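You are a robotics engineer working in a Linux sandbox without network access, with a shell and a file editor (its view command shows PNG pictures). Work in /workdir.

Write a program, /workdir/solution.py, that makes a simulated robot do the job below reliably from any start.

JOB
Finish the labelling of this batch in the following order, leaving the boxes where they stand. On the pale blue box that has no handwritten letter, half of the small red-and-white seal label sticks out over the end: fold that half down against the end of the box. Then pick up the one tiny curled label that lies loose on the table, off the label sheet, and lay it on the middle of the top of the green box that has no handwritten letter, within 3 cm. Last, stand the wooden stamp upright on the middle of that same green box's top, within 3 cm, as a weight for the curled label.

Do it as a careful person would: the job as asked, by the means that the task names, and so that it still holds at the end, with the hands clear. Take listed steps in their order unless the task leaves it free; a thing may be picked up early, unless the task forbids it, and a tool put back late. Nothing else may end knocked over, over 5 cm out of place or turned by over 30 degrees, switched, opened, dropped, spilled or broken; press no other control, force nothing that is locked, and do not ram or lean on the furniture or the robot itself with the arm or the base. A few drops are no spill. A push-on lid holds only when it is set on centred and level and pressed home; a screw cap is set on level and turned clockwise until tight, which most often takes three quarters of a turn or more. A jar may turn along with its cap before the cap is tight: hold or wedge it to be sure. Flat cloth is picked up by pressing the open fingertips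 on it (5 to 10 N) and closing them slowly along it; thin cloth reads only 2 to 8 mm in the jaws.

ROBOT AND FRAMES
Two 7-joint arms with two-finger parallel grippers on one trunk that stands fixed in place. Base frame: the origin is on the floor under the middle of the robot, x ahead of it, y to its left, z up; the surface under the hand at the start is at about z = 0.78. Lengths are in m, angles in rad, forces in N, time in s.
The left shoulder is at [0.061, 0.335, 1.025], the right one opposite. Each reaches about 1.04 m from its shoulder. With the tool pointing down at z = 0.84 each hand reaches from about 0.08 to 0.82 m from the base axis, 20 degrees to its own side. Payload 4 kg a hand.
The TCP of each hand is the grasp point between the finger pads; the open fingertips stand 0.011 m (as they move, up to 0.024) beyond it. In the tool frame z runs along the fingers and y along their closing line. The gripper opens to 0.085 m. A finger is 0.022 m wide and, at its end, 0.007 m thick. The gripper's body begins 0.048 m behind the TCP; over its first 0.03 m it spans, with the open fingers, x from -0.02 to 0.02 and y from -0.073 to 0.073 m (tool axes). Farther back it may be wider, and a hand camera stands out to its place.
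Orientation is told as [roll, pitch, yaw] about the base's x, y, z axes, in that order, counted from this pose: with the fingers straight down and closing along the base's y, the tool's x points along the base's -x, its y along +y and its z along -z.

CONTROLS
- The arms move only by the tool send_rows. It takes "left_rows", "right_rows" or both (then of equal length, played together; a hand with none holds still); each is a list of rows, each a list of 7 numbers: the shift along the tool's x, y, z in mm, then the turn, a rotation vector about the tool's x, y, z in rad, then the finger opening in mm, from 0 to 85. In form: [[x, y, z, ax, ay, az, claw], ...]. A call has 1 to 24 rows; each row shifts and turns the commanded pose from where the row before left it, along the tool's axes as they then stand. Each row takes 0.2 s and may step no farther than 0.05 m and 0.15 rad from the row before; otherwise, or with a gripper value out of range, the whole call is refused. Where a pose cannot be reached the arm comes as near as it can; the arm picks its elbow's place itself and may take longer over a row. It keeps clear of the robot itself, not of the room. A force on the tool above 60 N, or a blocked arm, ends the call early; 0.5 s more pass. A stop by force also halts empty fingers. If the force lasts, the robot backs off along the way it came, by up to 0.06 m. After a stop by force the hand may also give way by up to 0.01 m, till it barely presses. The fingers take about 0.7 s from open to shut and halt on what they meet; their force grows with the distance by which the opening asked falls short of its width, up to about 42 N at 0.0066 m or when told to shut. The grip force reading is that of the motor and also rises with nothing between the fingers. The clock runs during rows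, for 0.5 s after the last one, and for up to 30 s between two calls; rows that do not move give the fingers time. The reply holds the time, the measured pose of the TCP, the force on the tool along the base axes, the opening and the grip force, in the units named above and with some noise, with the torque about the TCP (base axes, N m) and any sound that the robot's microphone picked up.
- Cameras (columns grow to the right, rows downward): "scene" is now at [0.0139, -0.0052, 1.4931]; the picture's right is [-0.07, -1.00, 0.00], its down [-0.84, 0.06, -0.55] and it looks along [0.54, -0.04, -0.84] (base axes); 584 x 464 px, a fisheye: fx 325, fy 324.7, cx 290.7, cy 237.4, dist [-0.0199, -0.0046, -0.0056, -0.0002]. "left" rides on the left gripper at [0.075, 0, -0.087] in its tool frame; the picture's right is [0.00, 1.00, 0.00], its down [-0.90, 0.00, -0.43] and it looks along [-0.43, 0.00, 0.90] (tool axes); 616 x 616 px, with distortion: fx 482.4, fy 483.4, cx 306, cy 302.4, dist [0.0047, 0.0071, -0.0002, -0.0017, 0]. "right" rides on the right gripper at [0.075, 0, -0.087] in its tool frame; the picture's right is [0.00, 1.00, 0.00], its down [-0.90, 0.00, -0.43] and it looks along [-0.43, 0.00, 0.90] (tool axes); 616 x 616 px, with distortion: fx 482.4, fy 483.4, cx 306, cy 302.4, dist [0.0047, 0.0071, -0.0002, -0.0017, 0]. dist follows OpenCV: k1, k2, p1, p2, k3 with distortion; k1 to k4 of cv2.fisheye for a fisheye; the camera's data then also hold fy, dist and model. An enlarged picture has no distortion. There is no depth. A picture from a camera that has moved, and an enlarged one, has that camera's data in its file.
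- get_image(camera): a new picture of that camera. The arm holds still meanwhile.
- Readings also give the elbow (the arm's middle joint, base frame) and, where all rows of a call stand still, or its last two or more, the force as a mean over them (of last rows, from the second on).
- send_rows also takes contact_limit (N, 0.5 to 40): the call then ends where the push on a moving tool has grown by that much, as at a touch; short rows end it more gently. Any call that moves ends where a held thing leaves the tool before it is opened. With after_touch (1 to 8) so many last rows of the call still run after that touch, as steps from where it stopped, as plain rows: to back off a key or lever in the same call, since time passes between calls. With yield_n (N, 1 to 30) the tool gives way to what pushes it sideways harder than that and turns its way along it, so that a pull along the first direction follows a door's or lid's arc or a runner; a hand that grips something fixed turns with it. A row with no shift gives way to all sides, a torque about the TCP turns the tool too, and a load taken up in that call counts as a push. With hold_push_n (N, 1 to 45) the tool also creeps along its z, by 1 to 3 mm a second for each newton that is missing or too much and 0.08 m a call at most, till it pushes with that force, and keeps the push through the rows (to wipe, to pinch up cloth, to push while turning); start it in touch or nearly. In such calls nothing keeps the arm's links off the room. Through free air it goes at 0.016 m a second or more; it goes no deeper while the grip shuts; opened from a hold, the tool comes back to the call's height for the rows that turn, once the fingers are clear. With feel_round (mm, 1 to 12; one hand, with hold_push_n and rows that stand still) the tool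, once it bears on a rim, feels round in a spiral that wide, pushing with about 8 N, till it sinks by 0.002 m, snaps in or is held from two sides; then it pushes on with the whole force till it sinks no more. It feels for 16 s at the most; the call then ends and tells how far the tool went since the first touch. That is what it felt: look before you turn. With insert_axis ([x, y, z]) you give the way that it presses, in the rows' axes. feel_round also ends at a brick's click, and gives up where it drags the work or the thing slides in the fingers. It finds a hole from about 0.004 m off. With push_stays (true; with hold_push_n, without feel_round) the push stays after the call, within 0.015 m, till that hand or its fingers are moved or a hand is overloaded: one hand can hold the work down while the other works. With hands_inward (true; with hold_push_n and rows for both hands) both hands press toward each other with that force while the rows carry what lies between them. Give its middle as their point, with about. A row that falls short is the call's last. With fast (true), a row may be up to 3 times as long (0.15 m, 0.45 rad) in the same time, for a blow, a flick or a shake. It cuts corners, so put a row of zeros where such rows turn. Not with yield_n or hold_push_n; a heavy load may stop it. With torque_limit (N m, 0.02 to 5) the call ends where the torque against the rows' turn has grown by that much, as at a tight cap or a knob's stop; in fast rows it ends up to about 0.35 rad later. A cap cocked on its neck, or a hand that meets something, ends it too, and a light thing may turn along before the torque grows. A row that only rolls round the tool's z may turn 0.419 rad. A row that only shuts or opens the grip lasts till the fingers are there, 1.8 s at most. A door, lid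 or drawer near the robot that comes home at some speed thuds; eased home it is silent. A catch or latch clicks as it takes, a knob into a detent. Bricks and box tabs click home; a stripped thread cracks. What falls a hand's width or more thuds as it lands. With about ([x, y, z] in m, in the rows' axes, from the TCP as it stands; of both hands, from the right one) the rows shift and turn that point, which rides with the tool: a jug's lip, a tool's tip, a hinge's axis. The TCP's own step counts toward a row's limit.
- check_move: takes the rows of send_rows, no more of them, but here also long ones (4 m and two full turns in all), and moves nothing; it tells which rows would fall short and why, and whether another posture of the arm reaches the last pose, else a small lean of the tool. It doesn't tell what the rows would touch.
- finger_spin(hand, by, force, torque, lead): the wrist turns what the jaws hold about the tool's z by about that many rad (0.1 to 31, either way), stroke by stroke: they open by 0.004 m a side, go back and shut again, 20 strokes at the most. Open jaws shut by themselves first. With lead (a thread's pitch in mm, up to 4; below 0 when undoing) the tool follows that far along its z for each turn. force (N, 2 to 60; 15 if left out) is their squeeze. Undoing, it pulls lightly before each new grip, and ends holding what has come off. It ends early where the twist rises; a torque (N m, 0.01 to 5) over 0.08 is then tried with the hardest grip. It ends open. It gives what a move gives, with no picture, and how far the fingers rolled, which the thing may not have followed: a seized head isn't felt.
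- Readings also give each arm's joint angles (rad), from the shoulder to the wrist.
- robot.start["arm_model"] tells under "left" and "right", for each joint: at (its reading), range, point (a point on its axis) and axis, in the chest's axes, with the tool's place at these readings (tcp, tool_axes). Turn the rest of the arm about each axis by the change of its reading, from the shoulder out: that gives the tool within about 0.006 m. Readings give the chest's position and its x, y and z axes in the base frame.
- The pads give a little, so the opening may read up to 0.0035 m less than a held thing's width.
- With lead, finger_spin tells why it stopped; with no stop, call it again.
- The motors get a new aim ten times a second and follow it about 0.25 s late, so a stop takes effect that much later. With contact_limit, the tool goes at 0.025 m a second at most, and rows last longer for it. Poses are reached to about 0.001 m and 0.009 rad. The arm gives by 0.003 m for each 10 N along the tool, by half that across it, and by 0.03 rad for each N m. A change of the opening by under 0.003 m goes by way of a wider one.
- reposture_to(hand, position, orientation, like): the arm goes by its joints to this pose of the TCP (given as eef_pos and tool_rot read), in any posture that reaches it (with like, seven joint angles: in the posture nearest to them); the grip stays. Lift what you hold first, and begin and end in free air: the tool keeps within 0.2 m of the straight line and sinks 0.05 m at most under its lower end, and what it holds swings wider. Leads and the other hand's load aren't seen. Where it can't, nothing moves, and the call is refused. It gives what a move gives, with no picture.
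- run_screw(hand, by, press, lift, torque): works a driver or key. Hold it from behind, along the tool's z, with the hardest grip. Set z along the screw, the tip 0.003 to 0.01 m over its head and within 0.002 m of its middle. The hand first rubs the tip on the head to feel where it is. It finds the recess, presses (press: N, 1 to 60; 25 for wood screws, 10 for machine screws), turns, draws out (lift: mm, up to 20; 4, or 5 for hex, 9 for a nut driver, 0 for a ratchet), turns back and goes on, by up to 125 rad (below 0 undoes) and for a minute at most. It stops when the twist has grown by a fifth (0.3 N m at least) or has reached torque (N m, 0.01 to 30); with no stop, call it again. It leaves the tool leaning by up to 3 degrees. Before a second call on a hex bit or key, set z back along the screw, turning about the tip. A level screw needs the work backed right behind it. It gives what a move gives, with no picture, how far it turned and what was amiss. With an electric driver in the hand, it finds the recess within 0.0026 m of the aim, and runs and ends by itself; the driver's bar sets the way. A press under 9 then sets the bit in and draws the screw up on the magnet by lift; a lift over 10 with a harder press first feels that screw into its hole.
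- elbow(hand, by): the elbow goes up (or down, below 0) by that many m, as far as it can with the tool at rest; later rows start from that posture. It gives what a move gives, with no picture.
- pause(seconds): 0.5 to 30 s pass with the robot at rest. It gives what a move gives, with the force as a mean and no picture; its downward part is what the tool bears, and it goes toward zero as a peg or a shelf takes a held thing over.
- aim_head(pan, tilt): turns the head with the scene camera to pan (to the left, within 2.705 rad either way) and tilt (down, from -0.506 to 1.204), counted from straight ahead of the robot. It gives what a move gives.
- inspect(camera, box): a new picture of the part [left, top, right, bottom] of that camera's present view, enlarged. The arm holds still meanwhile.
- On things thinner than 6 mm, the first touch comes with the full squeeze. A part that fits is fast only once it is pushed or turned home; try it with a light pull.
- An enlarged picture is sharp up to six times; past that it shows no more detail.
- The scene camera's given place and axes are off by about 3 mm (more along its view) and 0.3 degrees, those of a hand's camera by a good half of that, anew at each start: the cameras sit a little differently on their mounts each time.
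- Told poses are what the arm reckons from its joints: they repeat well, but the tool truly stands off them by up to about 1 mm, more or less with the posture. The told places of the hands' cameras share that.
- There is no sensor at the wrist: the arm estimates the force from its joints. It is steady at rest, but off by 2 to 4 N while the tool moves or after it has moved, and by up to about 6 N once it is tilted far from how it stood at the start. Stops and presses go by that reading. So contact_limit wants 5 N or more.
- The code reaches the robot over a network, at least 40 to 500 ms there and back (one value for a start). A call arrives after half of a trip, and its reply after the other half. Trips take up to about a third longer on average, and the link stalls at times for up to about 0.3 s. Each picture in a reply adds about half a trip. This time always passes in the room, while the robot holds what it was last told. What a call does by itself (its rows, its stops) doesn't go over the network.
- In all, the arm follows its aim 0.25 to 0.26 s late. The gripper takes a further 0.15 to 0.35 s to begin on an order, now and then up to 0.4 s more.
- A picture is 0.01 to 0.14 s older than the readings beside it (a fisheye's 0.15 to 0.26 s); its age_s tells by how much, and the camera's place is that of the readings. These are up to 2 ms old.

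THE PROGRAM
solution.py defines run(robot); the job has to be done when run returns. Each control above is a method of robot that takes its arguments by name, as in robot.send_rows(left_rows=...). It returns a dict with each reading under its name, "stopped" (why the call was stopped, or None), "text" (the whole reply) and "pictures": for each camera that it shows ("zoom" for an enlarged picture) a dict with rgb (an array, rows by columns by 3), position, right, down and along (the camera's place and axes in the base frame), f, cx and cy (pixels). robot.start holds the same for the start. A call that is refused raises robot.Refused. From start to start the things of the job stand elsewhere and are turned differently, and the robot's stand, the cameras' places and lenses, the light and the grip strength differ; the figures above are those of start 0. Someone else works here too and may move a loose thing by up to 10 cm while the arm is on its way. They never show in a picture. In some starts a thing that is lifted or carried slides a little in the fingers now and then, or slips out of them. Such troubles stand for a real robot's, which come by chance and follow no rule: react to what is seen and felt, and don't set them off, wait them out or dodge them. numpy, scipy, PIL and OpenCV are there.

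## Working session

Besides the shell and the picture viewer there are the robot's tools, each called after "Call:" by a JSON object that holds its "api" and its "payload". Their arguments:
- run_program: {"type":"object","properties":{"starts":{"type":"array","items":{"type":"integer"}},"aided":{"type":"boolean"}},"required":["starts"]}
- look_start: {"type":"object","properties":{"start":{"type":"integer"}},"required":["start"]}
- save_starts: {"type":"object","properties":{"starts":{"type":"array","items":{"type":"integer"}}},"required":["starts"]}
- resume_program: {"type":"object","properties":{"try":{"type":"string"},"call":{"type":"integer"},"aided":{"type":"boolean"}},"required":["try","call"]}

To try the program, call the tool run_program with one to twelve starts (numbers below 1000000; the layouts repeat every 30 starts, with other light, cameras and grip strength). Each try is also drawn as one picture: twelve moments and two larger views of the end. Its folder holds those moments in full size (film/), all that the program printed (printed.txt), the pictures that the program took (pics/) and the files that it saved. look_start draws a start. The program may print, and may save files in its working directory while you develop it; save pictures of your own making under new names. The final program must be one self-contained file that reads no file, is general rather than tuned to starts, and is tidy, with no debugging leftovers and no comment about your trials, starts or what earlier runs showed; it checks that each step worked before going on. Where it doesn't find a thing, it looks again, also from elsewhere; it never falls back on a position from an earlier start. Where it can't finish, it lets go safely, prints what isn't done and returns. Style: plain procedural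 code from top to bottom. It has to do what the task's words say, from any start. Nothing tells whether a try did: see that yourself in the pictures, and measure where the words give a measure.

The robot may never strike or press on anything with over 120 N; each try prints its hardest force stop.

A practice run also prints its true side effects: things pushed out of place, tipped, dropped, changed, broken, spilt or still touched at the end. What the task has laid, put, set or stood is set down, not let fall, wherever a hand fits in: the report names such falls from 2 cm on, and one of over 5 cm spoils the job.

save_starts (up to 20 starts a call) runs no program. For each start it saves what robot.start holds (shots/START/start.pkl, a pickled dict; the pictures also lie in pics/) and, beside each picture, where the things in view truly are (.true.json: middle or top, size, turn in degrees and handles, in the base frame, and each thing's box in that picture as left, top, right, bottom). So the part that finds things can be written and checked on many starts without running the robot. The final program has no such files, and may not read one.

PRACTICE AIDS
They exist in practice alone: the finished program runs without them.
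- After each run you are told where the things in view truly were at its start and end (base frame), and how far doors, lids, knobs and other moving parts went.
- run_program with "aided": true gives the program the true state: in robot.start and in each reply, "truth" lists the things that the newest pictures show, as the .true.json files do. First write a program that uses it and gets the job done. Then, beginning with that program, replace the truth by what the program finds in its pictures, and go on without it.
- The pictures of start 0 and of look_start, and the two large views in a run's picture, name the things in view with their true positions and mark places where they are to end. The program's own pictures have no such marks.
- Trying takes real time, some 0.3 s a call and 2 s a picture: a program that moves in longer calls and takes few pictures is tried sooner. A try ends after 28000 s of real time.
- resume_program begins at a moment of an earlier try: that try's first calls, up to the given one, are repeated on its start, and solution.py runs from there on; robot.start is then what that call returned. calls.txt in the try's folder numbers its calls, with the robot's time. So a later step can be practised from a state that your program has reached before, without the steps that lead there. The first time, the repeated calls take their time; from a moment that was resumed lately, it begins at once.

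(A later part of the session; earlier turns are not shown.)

Call:
{"api": "run_program", "payload": {"starts": [30011,30112,30213,30314,30415,30516,30617,30718,30819,30920,31021,31122]}}

```text
start 30011: the program ran to its end; ended at 147 s after 98 calls; force stops 0; side effects: none; picture: runs/033_start30011/film.png
truly, at the start (base frame, m): curled stray label middle [0.738, 0.228, 0.78], turned 115.0 degrees; face of the half-sealed charger box top [0.716, 0.13, 0.816], turned 2.0 degrees; rubber stamp middle [0.428, -0.078, 0.819], turned -90.0 degrees; half-sealed charger box middle [0.716, 0.13, 0.798], turned 2.0 degrees; flap of the loosely sealed speaker box middle [0.807, -0.172, 0.874], turned to -0.0 degrees (shut 0.0, open 70.0); flap of the sealed speaker box marked f middle [0.808, -0.081, 0.874], turned to -0.0 degrees (shut 0.0, open 70.0); seal label middle [0.807, -0.169, 0.837], turned 96.0 degrees
truly, at the end (base frame, m): curled stray label middle [0.717, 0.132, 0.816], turned 114.0 degrees; face of the half-sealed charger box top [0.716, 0.13, 0.816], turned 2.0 degrees; rubber stamp middle [0.724, 0.133, 0.855], turned -60.0 degrees
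truly, parts that move: flap of the loosely sealed speaker box turns from 0 (shut) to 70 (open) degrees: -0 at the start, -0 to -0 on the way, -0 at the end; flap of the sealed speaker box marked f turns from 0 (shut) to 70 (open) degrees: -0 at the start, -0 to -0 on the way, -0 at the end; seal end of the loosely sealed speaker box turns from 0 (shut) to 90 (open) degrees: 22 at the start, 22 to 90.3 on the way, 90.2 at the end; flap of the sealed speaker box marked e turns from 0 (shut) to 70 (open) degrees: 0 at the start, 0 to 0 on the way, 0 at the end; flap of the sealed speaker box marked d turns from 0 (shut) to 70 (open) degrees: 0 at the start, 0 to 0 on the way, 0 at the end; flap of the sealed charger box marked c turns from 0 (shut) to 70 (open) degrees: 0 at the start, 0 to 0 on the way, 0 at the end; seal end of the sealed speaker box marked f turns from 0 (shut) to 90 (open) degrees: 90 at the start, 90 to 90 on the way, 90 at the end; flap of the half-sealed charger box turns from 0 (shut) to 70 (open) degrees: 0 at the start, 0 to 0 on the way, 0 at the end
The job is done.

start 30112: the program ran to its end; ended at 177 s after 121 calls; force stops 0; side effects: none; picture: runs/033_start30112/film.png
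truly, at the start (base frame, m): seal end of the loosely sealed speaker box middle [0.707, -0.121, 0.907], turned to 22.0 degrees (shut 0.0, open 90.0); curled stray label middle [0.638, 0.278, 0.78], turned 115.0 degrees; face of the half-sealed charger box top [0.616, 0.18, 0.816], turned 2.0 degrees; rubber stamp middle [0.435, 0.018, 0.819], turned -90.0 degrees; rear flap of the half-sealed charger box middle [0.613, 0.254, 0.796], turned to 0.0 degrees (shut 0.0, open 70.0); half-sealed charger box middle [0.616, 0.18, 0.798], turned 2.0 degrees; curled stray label end middle [0.644, 0.281, 0.784], turned to -64.0 degrees (shut 0.0, open 90.0); flap of the half-sealed charger box middle [0.619, 0.106, 0.797], turned to 0.0 degrees (shut 0.0, open 70.0); seal label middle [0.621, 0.104, 0.785], turned 2.0 degrees; seal label middle [0.705, -0.121, 0.899], turned 95.0 degrees; label sheet middle [0.706, 0.325, 0.78], turned -83.0 degrees; flap of the sealed charger box marked c middle [0.702, 0.078, 0.832], turned to 0.0 degrees (shut 0.0, open 70.0); flap of the loosely sealed speaker box middle [0.707, -0.122, 0.874], turned to -0.0 degrees (shut 0.0, open 70.0); seal label middle [0.707, -0.032, 0.899], turned 94.0 degrees; seal end of the sealed speaker box marked f middle [0.711, -0.032, 0.903], turned to 90.0 degrees (shut 0.0, open 90.0); second strip of backing paper middle [0.738, 0.329, 0.78], turned to -4.0 degrees (shut 0.0, open 100.0)
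truly, at the end (base frame, m): curled stray label middle [0.615, 0.181, 0.816], turned 93.0 degrees; face of the half-sealed charger box top [0.616, 0.18, 0.816], turned 2.0 degrees; rubber stamp middle [0.622, 0.179, 0.855], turned -65.0 degrees; label sheet middle [0.706, 0.325, 0.78], turned -83.0 degrees; second strip of backing paper middle [0.738, 0.329, 0.78], turned to -4.0 degrees (shut 0.0, open 100.0)
truly, parts that move: seal end of the loosely sealed speaker box turns from 0 (shut) to 90 (open) degrees: 22 at the start, 22 to 90 on the way, 90 at the end; rear flap of the half-sealed charger box turns from 0 (shut) to 70 (open) degrees: 0 at the start, 0 to 0 on the way, 0 at the end; curled stray label end turns from 0 (shut) to 90 (open) degrees: -64 at the start, -90 to 0 on the way, 0 at the end; flap of the half-sealed charger box turns from 0 (shut) to 70 (open) degrees: 0 at the start, 0 to 0 on the way, 0 at the end; flap of the sealed charger box marked c turns from 0 (shut) to 70 (open) degrees: 0 at the start, 0 to 0 on the way, 0 at the end; flap of the loosely sealed speaker box turns from 0 (shut) to 70 (open) degrees: -0 at the start, -0 to -0 on the way, -0 at the end; seal end of the sealed speaker box marked f turns from 0 (shut) to 90 (open) degrees: 90 at the start, 90 to 90 on the way, 90 at the end; second strip of backing paper turns from 0 (shut) to 100 (open) degrees: -4 at the start, -4 to -4 on the way, -4 at the end
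The job is done.

start 30213: the program ran to its end; ended at 136 s after 95 calls; force stops 0; side effects: none; picture: runs/033_start30213/film.png
truly, at the start (base frame, m): curled stray label middle [0.638, 0.178, 0.78], turned 115.0 degrees; face of the half-sealed charger box top [0.616, 0.08, 0.816], turned 2.0 degrees; rubber stamp middle [0.502, 0.075, 0.819], turned -90.0 degrees; half-sealed charger box middle [0.616, 0.08, 0.798], turned 2.0 degrees; curled stray label end middle [0.644, 0.181, 0.784], turned to -64.0 degrees (shut 0.0, open 90.0); flap of the sealed charger box marked c middle [0.702, -0.022, 0.832], turned to 0.0 degrees (shut 0.0, open 70.0); seal label middle [0.698, -0.008, 0.82], turned -83.0 degrees; seal end of the sealed charger box marked b middle [0.701, -0.019, 0.816], turned to 90.3 degrees (shut 0.0, open 90.0); seal label middle [0.696, -0.019, 0.811], turned 97.0 degrees; flap of the sealed charger box marked b middle [0.698, -0.019, 0.799], turned to 0.0 degrees (shut 0.0, open 70.0); label sheet middle [0.706, 0.225, 0.78], turned -83.0 degrees; flap of the sealed speaker box marked f middle [0.708, -0.131, 0.874], turned to -0.0 degrees (shut 0.0, open 70.0); sealed charger box marked c middle [0.775, -0.013, 0.833], turned -84.0 degrees; second strip of backing paper middle [0.738, 0.229, 0.78], turned to -4.0 degrees (shut 0.0, open 100.0); end of the label in the tenth column of the first  middle [0.757, 0.171, 0.781], turned to -0.0 degrees (shut 0.0, open 90.0); end of the label in the ninth column of the first  middle [0.756, 0.184, 0.781], turned to -0.0 degrees (shut 0.0, open 90.0)
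truly, at the end (base frame, m): curled stray label middle [0.614, 0.079, 0.816], turned 112.0 degrees; face of the half-sealed charger box top [0.616, 0.08, 0.816], turned 2.0 degrees; rubber stamp middle [0.62, 0.08, 0.855], turned -84.0 degrees; flap of the loosely sealed speaker box middle [0.707, -0.222, 0.874], turned to -0.0 degrees (shut 0.0, open 70.0)
truly, parts that move: curled stray label end turns from 0 (shut) to 90 (open) degrees: -64 at the start, -90.3 to -0.1 on the way, -0.1 at the end; flap of the sealed charger box marked c turns from 0 (shut) to 70 (open) degrees: 0 at the start, 0 to 0 on the way, 0 at the end; seal end of the sealed charger box marked b turns from 0 (shut) to 90 (open) degrees: 90.3 at the start, 90.3 to 90.3 on the way, 90.3 at the end; flap of the sealed charger box marked b turns from 0 (shut) to 70 (open) degrees: 0 at the start, 0 to 0 on the way, 0 at the end; flap of the sealed speaker box marked f turns from 0 (shut) to 70 (open) degrees: -0 at the start, -0 to -0 on the way, -0 at the end; second strip of backing paper turns from 0 (shut) to 100 (open) degrees: -4 at the start, -4 to -4 on the way, -4 at the end; end of the label in the tenth column of the first  turns from 0 (shut) to 90 (open) degrees: -0 at the start, -0 to -0 on the way, -0 at the end; end of the label in the ninth column of the first  turns from 0 (shut) to 90 (open) degrees: -0 at the start, -0 to -0 on the way, -0 at the end
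The job is done.

start 30314: the program ran to its end; ended at 166 s after 95 calls; force stops 0; side effects: none; picture: runs/033_start30314/film.png
truly, at the start (base frame, m): curled stray label middle [0.638, 0.178, 0.78], turned 115.0 degrees; face of the half-sealed charger box top [0.616, 0.08, 0.816], turned 2.0 degrees; rubber stamp middle [0.49, 0.091, 0.819], turned -90.0 degrees; rear flap of the half-sealed charger box middle [0.613, 0.154, 0.796], turned to 0.0 degrees (shut 0.0, open 70.0); half-sealed charger box middle [0.616, 0.08, 0.798], turned 2.0 degrees; curled stray label end middle [0.644, 0.181, 0.784], turned to -64.0 degrees (shut 0.0, open 90.0); seal label middle [0.698, -0.008, 0.82], turned -83.0 degrees; flap of the sealed charger box marked c middle [0.702, -0.022, 0.832], turned to 0.0 degrees (shut 0.0, open 70.0); label sheet middle [0.706, 0.225, 0.78], turned -83.0 degrees; flap of the sealed charger box marked b middle [0.698, -0.019, 0.799], turned to 0.0 degrees (shut 0.0, open 70.0); second strip of backing paper middle [0.738, 0.229, 0.78], turned to -4.0 degrees (shut 0.0, open 100.0); end of the label in the eighth column of the first middle [0.754, 0.198, 0.781], turned to -0.0 degrees (shut 0.0, open 90.0); end of the label in the ninth column of the first  middle [0.756, 0.184, 0.781], turned to -0.0 degrees (shut 0.0, open 90.0); end of the label in the sixth column of the first  middle [0.751, 0.225, 0.781], turned to -0.0 degrees (shut 0.0, open 90.0); end of the label in the tenth column of the first  middle [0.757, 0.171, 0.781], turned to -0.0 degrees (shut 0.0, open 90.0); end of the label in the fifth column of the first  middle [0.749, 0.238, 0.781], turned to -0.0 degrees (shut 0.0, open 90.0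)
truly, at the end (base frame, m): curled stray label middle [0.615, 0.081, 0.816], turned 111.0 degrees; face of the half-sealed charger box top [0.616, 0.08, 0.816], turned 2.0 degrees; rubber stamp middle [0.622, 0.082, 0.855], turned -83.0 degrees; flap of the loosely sealed speaker box middle [0.707, -0.222, 0.874], turned to -0.0 degrees (shut 0.0, open 70.0)
truly, parts that move: rear flap of the half-sealed charger box turns from 0 (shut) to 70 (open) degrees: 0 at the start, 0 to 0 on the way, 0 at the end; curled stray label end turns from 0 (shut) to 90 (open) degrees: -64 at the start, -91.6 to -0.1 on the way, -0.1 at the end; flap of the sealed charger box marked c turns from 0 (shut) to 70 (open) degrees: 0 at the start, 0 to 0 on the way, 0 at the end; flap of the sealed charger box marked b turns from 0 (shut) to 70 (open) degrees: 0 at the start, 0 to 0 on the way, 0 at the end; second strip of backing paper turns from 0 (shut) to 100 (open) degrees: -4 at the start, -4 to -4 on the way, -4 at the end; end of the label in the eighth column of the first turns from 0 (shut) to 90 (open) degrees: -0 at the start, -0 to -0 on the way, -0 at the end; end of the label in the ninth column of the first  turns from 0 (shut) to 90 (open) degrees: -0 at the start, -0 to -0 on the way, -0 at the end; end of the label in the sixth column of the first  turns from 0 (shut) to 90 (open) degrees: -0 at the start, -0 to -0 on the way, -0 at the end
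The job is done.

start 30415: the program ran to its end; ended at 134 s after 99 calls; force stops 0; side effects: none; picture: runs/033_start30415/film.png
truly, at the start (base frame, m): seal end of the loosely sealed speaker box middle [0.807, -0.221, 0.907], turned to 22.0 degrees (shut 0.0, open 90.0); curled stray label middle [0.738, 0.178, 0.78], turned 115.0 degrees; face of the half-sealed charger box top [0.716, 0.08, 0.816], turned 2.0 degrees; rubber stamp middle [0.728, -0.134, 0.819], turned -90.0 degrees; seal label middle [0.805, -0.221, 0.899], turned 95.0 degrees; half-sealed charger box middle [0.716, 0.08, 0.798], turned 2.0 degrees; flap of the loosely sealed speaker box middle [0.807, -0.222, 0.874], turned to -0.0 degrees (shut 0.0, open 70.0); flap of the half-sealed charger box middle [0.719, 0.006, 0.797], turned to 0.0 degrees (shut 0.0, open 70.0); seal label middle [0.807, -0.132, 0.899], turned 94.0 degrees; seal end of the sealed speaker box marked f middle [0.811, -0.132, 0.903], turned to 90.0 degrees (shut 0.0, open 90.0); seal label middle [0.721, 0.004, 0.785], turned 2.0 degrees; seal label middle [0.807, -0.219, 0.837], turned 96.0 degrees; flap of the sealed speaker box marked f middle [0.808, -0.131, 0.874], turned to -0.0 degrees (shut 0.0, open 70.0); curled stray label end middle [0.744, 0.181, 0.784], turned to -64.0 degrees (shut 0.0, open 90.0); flap of the sealed speaker box marked e middle [0.808, -0.216, 0.812], turned to 0.0 degrees (shut 0.0, open 70.0); seal label middle [0.807, -0.129, 0.837], turned 97.0 degrees
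truly, at the end (base frame, m): curled stray label middle [0.715, 0.08, 0.816], turned 115.0 degrees; face of the half-sealed charger box top [0.716, 0.08, 0.816], turned 2.0 degrees; rubber stamp middle [0.722, 0.082, 0.855], turned -75.0 degrees
truly, parts that move: seal end of the loosely sealed speaker box turns from 0 (shut) to 90 (open) degrees: 22 at the start, 22 to 90.2 on the way, 90 at the end; flap of the loosely sealed speaker box turns from 0 (shut) to 70 (open) degrees: -0 at the start, -0 to -0 on the way, -0 at the end; flap of the half-sealed charger box turns from 0 (shut) to 70 (open) degrees: 0 at the start, 0 to 0 on the way, 0 at the end; seal end of the sealed speaker box marked f turns from 0 (shut) to 90 (open) degrees: 90 at the start, 90 to 90 on the way, 90 at the end; flap of the sealed speaker box marked f turns from 0 (shut) to 70 (open) degrees: -0 at the start, -0 to -0 on the way, -0 at the end; curled stray label end turns from 0 (shut) to 90 (open) degrees: -64 at the start, -92.6 to 0.4 on the way, 0.2 at the end; flap of the sealed speaker box marked e turns from 0 (shut) to 70 (open) degrees: 0 at the start, 0 to 0 on the way, 0 at the end; flap of the sealed speaker box marked d turns from 0 (shut) to 70 (open) degrees: 0 at the start, 0 to 0 on the way, 0 at the end
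The job is done.

start 30516: the program ran to its end; ended at 136 s after 99 calls; force stops 0; side effects: none; picture: runs/033_start30516/film.png
truly, at the start (base frame, m): curled stray label middle [0.738, 0.078, 0.78], turned 115.0 degrees; face of the half-sealed charger box top [0.716, -0.02, 0.816], turned 2.0 degrees; rubber stamp middle [0.462, -0.06, 0.819], turned -90.0 degrees; flap of the sealed speaker box marked f middle [0.808, -0.231, 0.874], turned to -0.0 degrees (shut 0.0, open 70.0); flap of the loosely sealed speaker box middle [0.807, -0.322, 0.874], turned to -0.0 degrees (shut 0.0, open 70.0); flap of the half-sealed charger box middle [0.719, -0.094, 0.797], turned to 0.0 degrees (shut 0.0, open 70.0); seal label middle [0.807, -0.229, 0.837], turned 97.0 degrees; rear flap of the half-sealed charger box middle [0.713, 0.054, 0.796], turned to 0.0 degrees (shut 0.0, open 70.0); seal label middle [0.807, -0.319, 0.837], turned 96.0 degrees; half-sealed charger box middle [0.716, -0.02, 0.798], turned 2.0 degrees; flap of the sealed speaker box marked d middle [0.809, -0.23, 0.812], turned to 0.0 degrees (shut 0.0, open 70.0); flap of the sealed speaker box marked e middle [0.808, -0.316, 0.812], turned to 0.0 degrees (shut 0.0, open 70.0); flap of the sealed charger box marked c middle [0.802, -0.122, 0.832], turned to 0.0 degrees (shut 0.0, open 70.0); seal label middle [0.796, -0.119, 0.811], turned 97.0 degrees; seal label middle [0.798, -0.108, 0.82], turned -83.0 degrees; seal end of the sealed charger box marked b middle [0.801, -0.119, 0.816], turned to 90.3 degrees (shut 0.0, open 90.0)
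truly, at the end (base frame, m): curled stray label middle [0.714, -0.021, 0.816], turned 112.0 degrees; face of the half-sealed charger box top [0.716, -0.02, 0.816], turned 2.0 degrees; rubber stamp middle [0.721, -0.018, 0.855], turned -99.0 degrees; flap of the loosely sealed speaker box middle [0.807, -0.322, 0.874], turned to -0.0 degrees (shut 0.0, open 70.0)
truly, parts that move: flap of the sealed speaker box marked f turns from 0 (shut) to 70 (open) degrees: -0 at the start, -0 to -0 on the way, -0 at the end; flap of the loosely sealed speaker box turns from 0 (shut) to 70 (open) degrees: -0 at the start, -0 to -0 on the way, -0 at the end; flap of the half-sealed charger box turns from 0 (shut) to 70 (open) degrees: 0 at the start, 0 to 0 on the way, 0 at the end; rear flap of the half-sealed charger box turns from 0 (shut) to 70 (open) degrees: 0 at the start, 0 to 0 on the way, 0 at the end; flap of the sealed speaker box marked d turns from 0 (shut) to 70 (open) degrees: 0 at the start, 0 to 0 on the way, 0 at the end; flap of the sealed speaker box marked e turns from 0 (shut) to 70 (open) degrees: 0 at the start, 0 to 0 on the way, 0 at the end; flap of the sealed charger box marked c turns from 0 (shut) to 70 (open) degrees: 0 at the start, 0 to 0 on the way, 0 at the end; seal end of the sealed charger box marked b turns from 0 (shut) to 90 (open) degrees: 90.3 at the start, 90.3 to 90.3 on the way, 90.3 at the end
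The job is done.

start 30617: the program ran to its end; ended at 148 s after 99 calls; force stops 0; side effects: none; picture: runs/033_start30617/film.png
truly, at the start (base frame, m): seal end of the loosely sealed speaker box middle [0.657, -0.271, 0.907], turned to 22.0 degrees (shut 0.0, open 90.0); curled stray label middle [0.588, 0.128, 0.78], turned 115.0 degrees; face of the half-sealed charger box top [0.566, 0.03, 0.816], turned 2.0 degrees; rubber stamp middle [0.528, -0.227, 0.819], turned -90.0 degrees; seal label middle [0.655, -0.271, 0.899], turned 95.0 degrees; flap of the loosely sealed speaker box middle [0.657, -0.272, 0.874], turned to -0.0 degrees (shut 0.0, open 70.0); seal label middle [0.657, -0.182, 0.899], turned 94.0 degrees; seal end of the sealed speaker box marked f middle [0.661, -0.182, 0.903], turned to 90.0 degrees (shut 0.0, open 90.0); seal label middle [0.657, -0.269, 0.837], turned 96.0 degrees; flap of the sealed speaker box marked f middle [0.658, -0.181, 0.874], turned to -0.0 degrees (shut 0.0, open 70.0); flap of the sealed speaker box marked e middle [0.658, -0.266, 0.812], turned to 0.0 degrees (shut 0.0, open 70.0); seal label middle [0.657, -0.179, 0.837], turned 97.0 degrees; loosely sealed speaker box middle [0.722, -0.266, 0.872], turned -85.0 degrees; pocket speaker middle [0.728, -0.266, 0.867], turned -85.0 degrees; flap of the sealed speaker box marked d middle [0.659, -0.18, 0.812], turned to 0.0 degrees (shut 0.0, open 70.0); sealed speaker box marked f middle [0.723, -0.176, 0.872], turned -86.0 degrees
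truly, at the end (base frame, m): curled stray label middle [0.565, 0.03, 0.816], turned 111.0 degrees; face of the half-sealed charger box top [0.566, 0.03, 0.816], turned 2.0 degrees; rubber stamp middle [0.569, 0.032, 0.856], turned -68.0 degrees; flap of the loosely sealed speaker box middle [0.657, -0.272, 0.874], turned to -0.0 degrees (shut 0.0, open 70.0); flap of the sealed speaker box marked e middle [0.658, -0.266, 0.812], turned to 0.0 degrees (shut 0.0, open 70.0); loosely sealed speaker box middle [0.722, -0.266, 0.872], turned -85.0 degrees
truly, parts that move: seal end of the loosely sealed speaker box turns from 0 (shut) to 90 (open) degrees: 22 at the start, 22 to 89.8 on the way, 89.8 at the end; flap of the loosely sealed speaker box turns from 0 (shut) to 70 (open) degrees: -0 at the start, -0 to -0 on the way, -0 at the end; seal end of the sealed speaker box marked f turns from 0 (shut) to 90 (open) degrees: 90 at the start, 90 to 90 on the way, 90 at the end; flap of the sealed speaker box marked f turns from 0 (shut) to 70 (open) degrees: -0 at the start, -0 to -0 on the way, -0 at the end; flap of the sealed speaker box marked e turns from 0 (shut) to 70 (open) degrees: 0 at the start, 0 to 0 on the way, 0 at the end; flap of the sealed speaker box marked d turns from 0 (shut) to 70 (open) degrees: 0 at the start, 0 to 0 on the way, 0 at the end; flap of the half-sealed charger box turns from 0 (shut) to 70 (open) degrees: 0 at the start, 0 to 0 on the way, 0 at the end; flap of the sealed charger box marked c turns from 0 (shut) to 70 (open) degrees: 0 at the start, 0 to 0 on the way, 0 at the end
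The job is done.

start 30718: the program ran to its end; ended at 494 s after 278 calls; force stops 0; side effects: none; picture: runs/033_start30718/film.png
truly, at the start (base frame, m): seal end of the loosely sealed speaker box middle [0.807, -0.221, 0.907], turned to 22.0 degrees (shut 0.0, open 90.0); curled stray label middle [0.738, 0.178, 0.78], turned 115.0 degrees; face of the half-sealed charger box top [0.716, 0.08, 0.816], turned 2.0 degrees; rubber stamp middle [0.766, -0.24, 0.819], turned -90.0 degrees; rear flap of the half-sealed charger box middle [0.713, 0.154, 0.796], turned to 0.0 degrees (shut 0.0, open 70.0); half-sealed charger box middle [0.716, 0.08, 0.798], turned 2.0 degrees; curled stray label end middle [0.744, 0.181, 0.784], turned to -64.0 degrees (shut 0.0, open 90.0); label sheet middle [0.806, 0.225, 0.78], turned -83.0 degrees; second strip of backing paper middle [0.838, 0.229, 0.78], turned to -4.0 degrees (shut 0.0, open 100.0); seal label middle [0.798, -0.008, 0.82], turned -83.0 degrees; flap of the sealed charger box marked c middle [0.802, -0.022, 0.832], turned to 0.0 degrees (shut 0.0, open 70.0); end of the label in the fourth column of the first middle [0.847, 0.251, 0.781], turned to -0.0 degrees (shut 0.0, open 90.0); end of the label in the third column of the first  middle [0.845, 0.265, 0.781], turned to -0.0 degrees (shut 0.0, open 90.0); end of the label in the fifth column of the first  middle [0.849, 0.238, 0.781], turned to -0.0 degrees (shut 0.0, open 90.0); end of the label in the second column of the first middle [0.844, 0.278, 0.781], turned to -0.0 degrees (shut 0.0, open 90.0); end of the label in the sixth column of the first  middle [0.851, 0.225, 0.781], turned to -0.0 degrees (shut 0.0, open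 90.0)
truly, at the end (base frame, m): curled stray label middle [0.743, 0.269, 0.78], turned 0.0 degrees; face of the half-sealed charger box top [0.716, 0.08, 0.816], turned 2.0 degrees; rubber stamp middle [0.766, -0.24, 0.819], turned -90.0 degrees
truly, parts that move: seal end of the loosely sealed speaker box turns from 0 (shut) to 90 (open) degrees: 22 at the start, 22 to 90.2 on the way, 90.1 at the end; rear flap of the half-sealed charger box turns from 0 (shut) to 70 (open) degrees: 0 at the start, 0 to 0 on the way, 0 at the end; curled stray label end turns from 0 (shut) to 90 (open) degrees: -64 at the start, -92.8 to -64 on the way, -92.8 at the end; second strip of backing paper turns from 0 (shut) to 100 (open) degrees: -4 at the start, -4 to -4 on the way, -4 at the end; flap of the sealed charger box marked c turns from 0 (shut) to 70 (open) degrees: 0 at the start, 0 to 0 on the way, 0 at the end; end of the label in the fourth column of the first turns from 0 (shut) to 90 (open) degrees: -0 at the start, -0 to -0 on the way, -0 at the end; end of the label in the third column of the first  turns from 0 (shut) to 90 (open) degrees: -0 at the start, -0 to -0 on the way, -0 at the end; end of the label in the fifth column of the first  turns from 0 (shut) to 90 (open) degrees: -0 at the start, -0 to -0 on the way, -0 at the end
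Trouble in lay_label: stopped in row 1 (left hand): the held thing left the tool; the commanded pose is now the measured one.
Trouble in lay_label: the fingers missed the label.
Trouble in lay_label: the label is no longer where it was.
Trouble in lay_label: the label is no longer where it was.
Trouble in lay_label: the label is no longer where it was.
Trouble in lay_label: the label is no longer where it was.
Trouble in lay_label: the label is no longer where it was.
Trouble in lay_label: the label is no longer where it was.
Not done: laying the label on the green box, standing the stamp on it.

start 30819: the program ran to its end; ended at 139 s after 99 calls; force stops 0; side effects: none; picture: runs/033_start30819/film.png
truly, at the start (base frame, m): seal end of the loosely sealed speaker box middle [0.807, -0.171, 0.907], turned to 22.0 degrees (shut 0.0, open 90.0); curled stray label middle [0.738, 0.229, 0.78], turned 115.0 degrees; face of the half-sealed charger box top [0.716, 0.13, 0.816], turned 2.0 degrees; rubber stamp middle [0.429, -0.193, 0.819], turned -90.0 degrees; half-sealed charger box middle [0.716, 0.13, 0.798], turned 2.0 degrees; flap of the half-sealed charger box middle [0.719, 0.056, 0.797], turned to 0.0 degrees (shut 0.0, open 70.0); curled stray label end middle [0.744, 0.231, 0.784], turned to -64.0 degrees (shut 0.0, open 90.0)
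truly, at the end (base frame, m): curled stray label middle [0.713, 0.13, 0.816], turned 115.0 degrees; face of the half-sealed charger box top [0.716, 0.13, 0.816], turned 2.0 degrees; rubber stamp middle [0.72, 0.13, 0.855], turned -52.0 degrees
truly, parts that move: seal end of the loosely sealed speaker box turns from 0 (shut) to 90 (open) degrees: 22 at the start, 22 to 90.1 on the way, 90.1 at the end; flap of the half-sealed charger box turns from 0 (shut) to 70 (open) degrees: 0 at the start, 0 to 0 on the way, 0 at the end; curled stray label end turns from 0 (shut) to 90 (open) degrees: -64 at the start, -93.2 to -0.3 on the way, -0.3 at the end; seal end of the sealed speaker box marked f turns from 0 (shut) to 90 (open) degrees: 90 at the start, 90 to 90 on the way, 90 at the end; flap of the loosely sealed speaker box turns from 0 (shut) to 70 (open) degrees: -0 at the start, -0 to -0 on the way, -0 at the end; flap of the sealed speaker box marked f turns from 0 (shut) to 70 (open) degrees: -0 at the start, -0 to -0 on the way, -0 at the end; flap of the sealed speaker box marked e turns from 0 (shut) to 70 (open) degrees: 0 at the start, 0 to 0 on the way, 0 at the end; flap of the sealed speaker box marked d turns from 0 (shut) to 70 (open) degrees: 0 at the start, 0 to 0 on the way, 0 at the end
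The job is done.

start 30920: the program ran to its end; ended at 136 s after 95 calls; force stops 0; side effects: none; picture: runs/033_start30920/film.png
truly, at the start (base frame, m): seal end of the loosely sealed speaker box middle [0.657, -0.121, 0.907], turned to 22.0 degrees (shut 0.0, open 90.0); curled stray label middle [0.588, 0.278, 0.78], turned 115.0 degrees; face of the half-sealed charger box top [0.566, 0.18, 0.816], turned 2.0 degrees; rubber stamp middle [0.532, 0.014, 0.819], turned -90.0 degrees; seal label middle [0.655, -0.121, 0.899], turned 95.0 degrees; flap of the loosely sealed speaker box middle [0.657, -0.122, 0.874], turned to -0.0 degrees (shut 0.0, open 70.0); seal label middle [0.657, -0.032, 0.899], turned 94.0 degrees; seal end of the sealed speaker box marked f middle [0.661, -0.032, 0.903], turned to 90.0 degrees (shut 0.0, open 90.0); half-sealed charger box middle [0.566, 0.18, 0.798], turned 2.0 degrees; seal label middle [0.657, -0.119, 0.837], turned 96.0 degrees; flap of the sealed speaker box marked f middle [0.658, -0.031, 0.874], turned to -0.0 degrees (shut 0.0, open 70.0); flap of the half-sealed charger box middle [0.569, 0.106, 0.797], turned to 0.0 degrees (shut 0.0, open 70.0); flap of the sealed speaker box marked e middle [0.658, -0.116, 0.812], turned to 0.0 degrees (shut 0.0, open 70.0); seal label middle [0.657, -0.029, 0.837], turned 97.0 degrees; flap of the sealed charger box marked c middle [0.652, 0.078, 0.832], turned to 0.0 degrees (shut 0.0, open 70.0); loosely sealed speaker box middle [0.722, -0.116, 0.872], turned -85.0 degrees
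truly, at the end (base frame, m): curled stray label middle [0.565, 0.182, 0.816], turned 111.0 degrees; face of the half-sealed charger box top [0.566, 0.18, 0.816], turned 2.0 degrees; rubber stamp middle [0.572, 0.182, 0.855], turned -73.0 degrees; end of the label in the first column of the first  middle [0.692, 0.392, 0.781], turned to -0.0 degrees (shut 0.0, open 90.0); label in the first column of the first row middle [0.701, 0.393, 0.781], turned -83.0 degrees; label sheet middle [0.656, 0.325, 0.78], turned -83.0 degrees; second strip of backing paper middle [0.688, 0.329, 0.78], turned to -4.0 degrees (shut 0.0, open 100.0); third strip of backing paper middle [0.714, 0.333, 0.78], turned to 0.0 degrees (shut 0.0, open 100.0); fourth strip of backing paper middle [0.733, 0.335, 0.78], turned to -0.0 degrees (shut 0.0, open 100.0); label in the sixth column of the second row middle [0.729, 0.328, 0.781], turned -83.0 degrees; end of the label in the eighth column of the first middle [0.704, 0.298, 0.781], turned to -0.0 degrees (shut 0.0, open 90.0); end of the label in the seventh column of the seco middle [0.722, 0.314, 0.781], turned to 0.0 degrees (shut 0.0, open 90.0); end of the label in the sixth column of the third  middle [0.739, 0.33, 0.781], turned to 0.0 degrees (shut 0.0, open 90.0); label in the eighth column of the first row middle [0.713, 0.299, 0.781], turned -83.0 degrees; end of the label in the fifth column of the fourth middle [0.757, 0.345, 0.781], turned to 0.0 degrees (shut 0.0, open 90.0); label in the seventh column of the second row middle [0.731, 0.315, 0.781], turned -83.0 degrees
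truly, parts that move: seal end of the loosely sealed speaker box turns from 0 (shut) to 90 (open) degrees: 22 at the start, 22 to 90.7 on the way, 90.7 at the end; flap of the loosely sealed speaker box turns from 0 (shut) to 70 (open) degrees: -0 at the start, -0 to -0 on the way, 0 at the end; seal end of the sealed speaker box marked f turns from 0 (shut) to 90 (open) degrees: 90 at the start, 90 to 90 on the way, 90 at the end; flap of the sealed speaker box marked f turns from 0 (shut) to 70 (open) degrees: -0 at the start, -0 to -0 on the way, -0 at the end; flap of the half-sealed charger box turns from 0 (shut) to 70 (open) degrees: 0 at the start, 0 to 0 on the way, 0 at the end; flap of the sealed speaker box marked e turns from 0 (shut) to 70 (open) degrees: 0 at the start, 0 to 0 on the way, 0 at the end; flap of the sealed charger box marked c turns from 0 (shut) to 70 (open) degrees: 0 at the start, 0 to 0 on the way, 0 at the end; flap of the sealed speaker box marked d turns from 0 (shut) to 70 (open) degrees: 0 at the start, 0 to 0 on the way, 0 at the end
The job is done.

start 31021: the program ran to its end; ended at 136 s after 95 calls; force stops 0; side effects: none; picture: runs/033_start31021/film.png
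truly, at the start (base frame, m): seal end of the loosely sealed speaker box middle [0.657, -0.271, 0.907], turned to 22.0 degrees (shut 0.0, open 90.0); curled stray label middle [0.588, 0.129, 0.78], turned 115.0 degrees; face of the half-sealed charger box top [0.566, 0.03, 0.816], turned 2.0 degrees; rubber stamp middle [0.377, 0.02, 0.819], turned -90.0 degrees; seal label middle [0.655, -0.271, 0.899], turned 95.0 degrees; flap of the loosely sealed speaker box middle [0.657, -0.272, 0.874], turned to -0.0 degrees (shut 0.0, open 70.0); seal label middle [0.657, -0.268, 0.837], turned 96.0 degrees; flap of the sealed speaker box marked f middle [0.658, -0.181, 0.874], turned to -0.0 degrees (shut 0.0, open 70.0); flap of the sealed speaker box marked e middle [0.658, -0.266, 0.812], turned to 0.0 degrees (shut 0.0, open 70.0); loosely sealed speaker box middle [0.722, -0.266, 0.872], turned -85.0 degrees; pocket speaker middle [0.728, -0.266, 0.867], turned -85.0 degrees; seal label middle [0.657, -0.179, 0.837], turned 97.0 degrees; half-sealed charger box middle [0.566, 0.03, 0.798], turned 2.0 degrees; flap of the sealed speaker box marked d middle [0.659, -0.18, 0.812], turned to 0.0 degrees (shut 0.0, open 70.0); sealed speaker box marked f middle [0.723, -0.176, 0.872], turned -86.0 degrees; curled stray label end middle [0.594, 0.131, 0.784], turned to -64.0 degrees (shut 0.0, open 90.0)
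truly, at the end (base frame, m): curled stray label middle [0.561, 0.029, 0.816], turned 111.0 degrees; face of the half-sealed charger box top [0.566, 0.03, 0.816], turned 2.0 degrees; rubber stamp middle [0.568, 0.03, 0.855], turned -76.0 degrees; flap of the loosely sealed speaker box middle [0.657, -0.272, 0.874], turned to -0.0 degrees (shut 0.0, open 70.0); flap of the sealed speaker box marked e middle [0.658, -0.266, 0.812], turned to 0.0 degrees (shut 0.0, open 70.0); loosely sealed speaker box middle [0.722, -0.266, 0.872], turned -85.0 degrees
truly, parts that move: seal end of the loosely sealed speaker box turns from 0 (shut) to 90 (open) degrees: 22 at the start, 22 to 90.2 on the way, 90.1 at the end; flap of the loosely sealed speaker box turns from 0 (shut) to 70 (open) degrees: -0 at the start, -0 to -0 on the way, -0 at the end; flap of the sealed speaker box marked f turns from 0 (shut) to 70 (open) degrees: -0 at the start, -0 to -0 on the way, -0 at the end; flap of the sealed speaker box marked e turns from 0 (shut) to 70 (open) degrees: 0 at the start, 0 to 0 on the way, 0 at the end; flap of the sealed speaker box marked d turns from 0 (shut) to 70 (open) degrees: 0 at the start, 0 to 0 on the way, 0 at the end; curled stray label end turns from 0 (shut) to 90 (open) degrees: -64 at the start, -91.3 to 0 on the way, 0 at the end; seal end of the sealed speaker box marked f turns from 0 (shut) to 90 (open) degrees: 90 at the start, 90 to 90 on the way, 90 at the end; flap of the half-sealed charger box turns from 0 (shut) to 70 (open) degrees: 0 at the start, 0 to 0 on the way, 0 at the end
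The job is done.

start 31122: the program ran to its end; ended at 159 s after 99 calls; force stops 0; side effects: none; picture: runs/033_start31122/film.png
truly, at the start (base frame, m): curled stray label middle [0.638, 0.128, 0.78], turned 115.0 degrees; face of the half-sealed charger box top [0.616, 0.03, 0.816], turned 2.0 degrees; rubber stamp middle [0.474, -0.236, 0.819], turned -90.0 degrees; half-sealed charger box middle [0.616, 0.03, 0.798], turned 2.0 degrees; curled stray label end middle [0.644, 0.131, 0.784], turned to -64.0 degrees (shut 0.0, open 90.0); seal label middle [0.698, -0.058, 0.82], turned -83.0 degrees; flap of the sealed charger box marked c middle [0.702, -0.072, 0.832], turned to 0.0 degrees (shut 0.0, open 70.0); seal end of the sealed charger box marked b middle [0.701, -0.069, 0.816], turned to 90.3 degrees (shut 0.0, open 90.0); seal label middle [0.696, -0.069, 0.811], turned 97.0 degrees; label sheet middle [0.706, 0.175, 0.78], turned -83.0 degrees; flap of the sealed charger box marked b middle [0.698, -0.069, 0.799], turned to 0.0 degrees (shut 0.0, open 70.0); second strip of backing paper middle [0.738, 0.179, 0.78], turned to -4.0 degrees (shut 0.0, open 100.0); flap of the sealed speaker box marked f middle [0.708, -0.181, 0.874], turned to -0.0 degrees (shut 0.0, open 70.0); end of the label in the tenth column of the first  middle [0.757, 0.121, 0.781], turned to -0.0 degrees (shut 0.0, open 90.0); end of the label in the ninth column of the first  middle [0.756, 0.134, 0.781], turned to -0.0 degrees (shut 0.0, open 90.0); end of the label in the eighth column of the first middle [0.754, 0.148, 0.781], turned to -0.0 degrees (shut 0.0, open 90.0)
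truly, at the end (base frame, m): curled stray label middle [0.615, 0.03, 0.816], turned 111.0 degrees; face of the half-sealed charger box top [0.616, 0.03, 0.816], turned 2.0 degrees; rubber stamp middle [0.622, 0.032, 0.855], turned -70.0 degrees; flap of the loosely sealed speaker box middle [0.707, -0.272, 0.874], turned to -0.0 degrees (shut 0.0, open 70.0); flap of the sealed speaker box marked e middle [0.708, -0.266, 0.812], turned to 0.0 degrees (shut 0.0, open 70.0)
truly, parts that move: curled stray label end turns from 0 (shut) to 90 (open) degrees: -64 at the start, -89.9 to -0.1 on the way, -0.1 at the end; flap of the sealed charger box marked c turns from 0 (shut) to 70 (open) degrees: 0 at the start, 0 to 0 on the way, 0 at the end; seal end of the sealed charger box marked b turns from 0 (shut) to 90 (open) degrees: 90.3 at the start, 90.3 to 90.3 on the way, 90.3 at the end; flap of the sealed charger box marked b turns from 0 (shut) to 70 (open) degrees: 0 at the start, 0 to 0 on the way, 0 at the end; second strip of backing paper turns from 0 (shut) to 100 (open) degrees: -4 at the start, -4 to -4 on the way, -4 at the end; flap of the sealed speaker box marked f turns from 0 (shut) to 70 (open) degrees: -0 at the start, -0 to -0 on the way, -0 at the end; end of the label in the tenth column of the first  turns from 0 (shut) to 90 (open) degrees: -0 at the start, -0 to -0 on the way, -0 at the end; end of the label in the ninth column of the first  turns from 0 (shut) to 90 (open) degrees: -0 at the start, -0 to -0 on the way, -0 at the end
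The job is done.
```

```bash
cd /workdir && grep -n "PRINT\|measure_label\|plan_pinch\|carry_label\|straddle" runs/033_start30718/log.txt | sed 's/F \[[^]]*\]//' | cut -c1-190 | head -70; ls runs/033_start30718/pics/*zoom.png | sed 's/.*\///' | tr '\n' ' '
```

```text
57:   = measure_label (array([0.7456, 0.1796, 0.78  , 0.439 , 1.1558]), np.float64(0.9096375193265762))
58:   = plan_pinch (array([0.7447, 0.1814, 0.78  ]), array([0.    , 0.    , 2.0098]))
59:43 58.8 move<travel<straddle_label l [0.6548, 0.0914, 1.0302] [-0.007, -0.021, -0.023]  w 0.0851 J [0.2, 0.9, -0.5, 0.5, 0.4, 1.7, 2.6] 
60:44 64.6 swing<travel<straddle_label l [0.6935, 0.1929, 1.03] [-0.034, 0.021, 2.006]  w 0.0851 J [0.3, 0.9, 0.2, 0.5, -0.1, 1.7, 1.0] 
61:45 66.6 move<travel<straddle_label l [0.73, 0.185, 0.9398] [-0.029, 0.023, 2.011]  w 0.0285 J [0.2, 1.0, 0.1, 0.5, -0.1, 1.6, 1.0] 
62:46 68.0 move<travel<straddle_label l [0.7434, 0.1823, 0.884] [-0.028, 0.023, 2.011]  w 0.0285 J [0.3, 1.1, 0.2, 0.6, -0.2, 1.5, 1.0] 
63:47 None get_image picture<straddle_label<carry_label {'camera': 'left'}
64:48 None inspect enlarged<straddle_label<carry_label {'camera': 'left', 'box': [241, 198, 381, 338]}
65:49 72.9 move<straddle_label<carry_label l [0.7448, 0.1814, 0.8158] [-0.002, 0.0, 2.011]  w 0.0285 J [0.3, 1.2, 0.2, 0.6, -0.2, 1.4, 1.0] 
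66:50 75.8 move<shift<straddle_label l [0.7442, 0.1817, 0.8037] [0.0, 0.0, 2.011]  w 0.0285 J [0.3, 1.2, 0.2, 0.6, -0.2, 1.4, 1.0] stopped in row 10 (left hand): the force on the tool change
67:51 77.0 move<shift<straddle_label l [0.7444, 0.1816, 0.8045] [-0.002, 0.0, 2.011]  w 0.0285 J [0.3, 1.2, 0.2, 0.6, -0.2, 1.4, 1.0] 
70:53 81.2 move<carry_label<lay_label l [0.7439, 0.1824, 0.8546] [-0.016, 0.011, 2.009]  w 0.0 J [0.3, 1.1, 0.2, 0.6, -0.2, 1.4, 1.0] 
71:54 82.2 move<carry_label<lay_label l [0.7439, 0.1821, 0.8547] [-0.016, 0.011, 2.009]  w 0.0 J [0.3, 1.1, 0.2, 0.6, -0.2, 1.4, 1.0] stopped in row 1 (left hand): the held thing left the to
72:PRINT Trouble in lay_label: stopped in row 1 (left hand): the held thing left the tool; the commanded pose is now the measured one.
86:   = measure_label (array([0.7535, 0.1813, 0.78  , 0.3246, 1.6792]), np.float64(0.9009460845776815))
87:   = plan_pinch (array([0.7535, 0.1813, 0.78  ]), array([0.    , 0.    , 1.8953]))
88:66 104.4 move<travel<straddle_label l [0.655, 0.0919, 1.0296] [-0.007, -0.021, -0.019]  w 0.0851 J [0.2, 0.9, -0.6, 0.5, 0.4, 1.7, 2.6] 
89:67 109.9 swing<travel<straddle_label l [0.6993, 0.1934, 1.0295] [-0.051, 0.031, 1.892]  w 0.0851 J [0.2, 0.9, 0.2, 0.6, -0.1, 1.7, 1.1] 
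90:68 111.8 move<travel<straddle_label l [0.7367, 0.1853, 0.9401] [-0.054, 0.031, 1.89]  w 0.0277 J [0.2, 1.0, 0.1, 0.5, -0.1, 1.5, 1.1] 
91:69 113.2 move<travel<straddle_label l [0.7522, 0.1816, 0.8837] [-0.054, 0.031, 1.89]  w 0.0277 J [0.2, 1.1, 0.1, 0.5, -0.1, 1.4, 1.1] 
92:70 None get_image picture<straddle_label<carry_label {'camera': 'left'}
93:71 None inspect enlarged<straddle_label<carry_label {'camera': 'left', 'box': [245, 202, 385, 342]}
94:72 118.1 move<straddle_label<carry_label l [0.7529, 0.1814, 0.8153] [-0.023, 0.01, 1.892]  w 0.0277 J [0.2, 1.2, 0.1, 0.6, -0.1, 1.4, 1.1] 
95:73 120.9 move<shift<straddle_label l [0.7534, 0.1815, 0.804] [-0.021, 0.01, 1.892]  w 0.0281 J [0.2, 1.2, 0.1, 0.6, -0.1, 1.4, 1.1] stopped in row 10 (left hand): the force on the tool ch
96:74 122.1 move<shift<straddle_label l [0.7533, 0.1816, 0.8051] [-0.023, 0.01, 1.892]  w 0.0277 J [0.2, 1.2, 0.1, 0.6, -0.1, 1.4, 1.1] 
99:PRINT Trouble in lay_label: the fingers missed the label.
132:   = measure_label (array([0.7465, 0.2642, 0.78  , 4.6941, 1.677 ]), np.float64(0.8975674333940096))
133:   = plan_pinch (array([0.7465, 0.2642, 0.78  ]), array([0.    , 0.    , 3.1233]))
134:107 174.4 move<travel<straddle_label l [0.6917, 0.2588, 1.0299] [-0.002, -0.002, 0.253]  w 0.0847 J [-0.0, 0.9, -0.5, 0.5, 0.4, 1.7, 2.7] 
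135:108 183.1 swing<travel<straddle_label l [0.6928, 0.2698, 1.0303] [-0.003, 0.002, 3.124]  w 0.0851 J [0.1, 0.9, 0.1, 0.5, -0.1, 1.7, -0.0] 
136:109 185.0 move<travel<straddle_label l [0.7301, 0.2659, 0.9397] [-0.004, -0.004, 3.124]  w 0.0277 J [0.1, 1.0, 0.1, 0.5, -0.1, 1.6, -0.0] 
137:110 186.5 move<travel<straddle_label l [0.7462, 0.2639, 0.8836] [-0.004, -0.004, 3.124]  w 0.0277 J [0.1, 1.1, 0.1, 0.5, -0.1, 1.5, -0.0] 
138:111 None get_image picture<straddle_label<carry_label {'camera': 'left'}
139:112 None inspect enlarged<straddle_label<carry_label {'camera': 'left', 'box': [237, 196, 377, 336]}
140:PRINT Trouble in lay_label: the label is no longer where it was.
173:   = measure_label (array([0.7467, 0.2643, 0.78  , 4.7093, 1.6754]), np.float64(0.897844112769486))
174:   = plan_pinch (array([0.7467, 0.2643, 0.78  ]), array([0.    , 0.    , 3.1385]))
175:143 238.2 move<travel<straddle_label l [0.6921, 0.2586, 1.0296] [-0.002, 0.002, 0.253]  w 0.0851 J [-0.0, 0.9, -0.5, 0.5, 0.4, 1.8, 2.6] 
176:144 247.0 swing<travel<straddle_label l [0.6928, 0.2698, 1.0299] [0.003, 0.0, 3.135]  w 0.0851 J [0.1, 0.9, 0.1, 0.5, -0.1, 1.7, -0.1] 
177:145 248.9 move<travel<straddle_label l [0.7306, 0.266, 0.9401] [0.002, -0.003, 3.134]  w 0.0281 J [0.1, 1.0, 0.1, 0.5, -0.1, 1.6, -0.1] 
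178:146 250.4 move<travel<straddle_label l [0.7467, 0.2645, 0.8839] [0.002, -0.005, 3.134]  w 0.0281 J [0.1, 1.1, 0.1, 0.5, -0.1, 1.5, -0.1] 
179:147 None get_image picture<straddle_label<carry_label {'camera': 'left'}
180:148 None inspect enlarged<straddle_label<carry_label {'camera': 'left', 'box': [236, 195, 376, 335]}
181:PRINT Trouble in lay_label: the label is no longer where it was.
215:   = measure_label (array([0.7466, 0.2642, 0.78  , 4.6912, 1.6696]), np.float64(0.8983868285381673))
216:   = plan_pinch (array([0.7466, 0.2642, 0.78  ]), array([0.    , 0.    , 3.1204]))
217:180 303.0 move<travel<straddle_label l [0.6922, 0.259, 1.0298] [0.0, 0.002, 0.25]  w 0.0851 J [-0.0, 0.9, -0.5, 0.5, 0.4, 1.8, 2.7] 
218:181 311.7 swing<travel<straddle_label l [0.6931, 0.2697, 1.0299] [-0.001, -0.002, 3.119]  w 0.0851 J [0.1, 0.9, 0.1, 0.5, -0.1, 1.7, -0.0] 
219:182 313.7 move<travel<straddle_label l [0.7307, 0.2658, 0.9401] [-0.002, 0.003, 3.119]  w 0.0281 J [0.1, 1.0, 0.1, 0.5, -0.1, 1.6, -0.0] 
220:183 315.1 move<travel<straddle_label l [0.7464, 0.264, 0.8834] [0.0, -0.002, 3.119]  w 0.0281 J [0.1, 1.1, 0.1, 0.5, -0.1, 1.5, -0.0] 
221:184 None get_image picture<straddle_label<carry_label {'camera': 'left'}
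222:185 None inspect enlarged<straddle_label<carry_label {'camera': 'left', 'box': [237, 196, 377, 336]}
223:PRINT Trouble in lay_label: the label is no longer where it was.
257:   = measure_label (array([0.7465, 0.2643, 0.78  , 4.6983, 1.6849]), np.float64(0.8972936628004706))
258:   = plan_pinch (array([0.7465, 0.2643, 0.78  ]), array([0.    , 0.    , 3.1275]))
259:217 367.3 move<travel<straddle_label l [0.6911, 0.2594, 1.0305] [0.0, 0.0, 0.252]  w 0.0847 J [-0.0, 0.9, -0.5, 0.5, 0.4, 1.7, 2.6] 
260:218 376.0 swing<travel<straddle_label l [0.6927, 0.2699, 1.0303] [0.0, 0.0, 3.126]  w 0.0847 J [0.1, 0.9, 0.1, 0.5, -0.1, 1.7, -0.0] 
261:219 377.9 move<travel<straddle_label l [0.7305, 0.2659, 0.9404] [0.0, -0.004, 3.126]  w 0.0277 J [0.1, 1.0, 0.1, 0.5, -0.1, 1.6, -0.0] 
262:220 379.4 move<travel<straddle_label l [0.7463, 0.2643, 0.8836] [0.0, -0.004, 3.126]  w 0.0277 J [0.1, 1.1, 0.1, 0.5, -0.1, 1.5, -0.0] 
263:221 None get_image picture<straddle_label<carry_label {'camera': 'left'}
264:222 None inspect enlarged<straddle_label<carry_label {'camera': 'left', 'box': [237, 196, 377, 336]}
265:PRINT Trouble in lay_label: the label is no longer where it was.
298:   = measure_label (array([0.7466, 0.2645, 0.78  , 4.6908, 1.6733]), np.float64(0.8964941569282137))
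299:   = plan_pinch (array([0.7466, 0.2645, 0.78  ]), array([0.  , 0.  , 3.12]))
300:253 431.2 move<travel<straddle_label l [0.6915, 0.2589, 1.0297] [0.0, 0.0, 0.249]  w 0.0851 J [-0.0, 0.9, -0.5, 0.5, 0.4, 1.7, 2.6] 
301:254 439.9 swing<travel<straddle_label l [0.693, 0.2696, 1.0298] [0.004, -0.003, 3.121]  w 0.0851 J [0.1, 0.9, 0.1, 0.5, -0.1, 1.7, -0.0] 
302:255 441.8 move<travel<straddle_label l [0.7309, 0.266, 0.9398] [0.002, 0.003, 3.121]  w 0.0277 J [0.1, 1.0, 0.1, 0.5, -0.1, 1.6, -0.0] 
303:256 443.3 move<travel<straddle_label l [0.7471, 0.2649, 0.8833] [0.002, -0.002, 3.12]  w 0.0277 J [0.1, 1.1, 0.1, 0.5, -0.1, 1.5, -0.0] 
304:257 None get_image picture<straddle_label<carry_label {'camera': 'left'}
305:258 None inspect enlarged<straddle_label<carry_label {'camera': 'left', 'box': [237, 198, 377, 338]}
008_zoom.png 009_zoom.png 010_zoom.png 011_zoom.png 012_zoom.png 013_zoom.png 018_zoom.png 019_zoom.png 020_zoom.png 024_zoom.png 035_zoom.png 041_zoom.png 042_zoom.png 049_zoom.png 057_zoom.png 079_zoom.png 087_zoom.png 106_zoom.png 119_zoom.png 120_zoom.png 121_zoom.png 122_zoom.png 123_zoom.png 124_zoom.png 128_zoom.png 136_zoom.png 154_zoom.png 160_zoom.png 161_zoom.png 162_zoom.png 163_zoom.png 164_zoom.png 165_zoom.png 169_zoom.png 176_zoom.png 189_zoom.png 195_zoom.png 200_zoom.png 201_zoom.png 202_zoom.png 203_zoom.png 204_zoom.png 205_zoom.png 209_zoom.png 216_zoom.png 227_zoom.png 230_zoom.png 240_zoom.png 241_zoom.png 242_zoom.png 243_zoom.png 244_zoom.png 245_zoom.png 249_zoom.png 256_zoom.png 273_zoom.png 279_zoom.png 280_zoom.png 281_zoom.png 282_zoom.png 283_zoom.png 284_zoom.png 288_zoom.png 295_zoom.png 305_zoom.png 312_zoom.png 
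```

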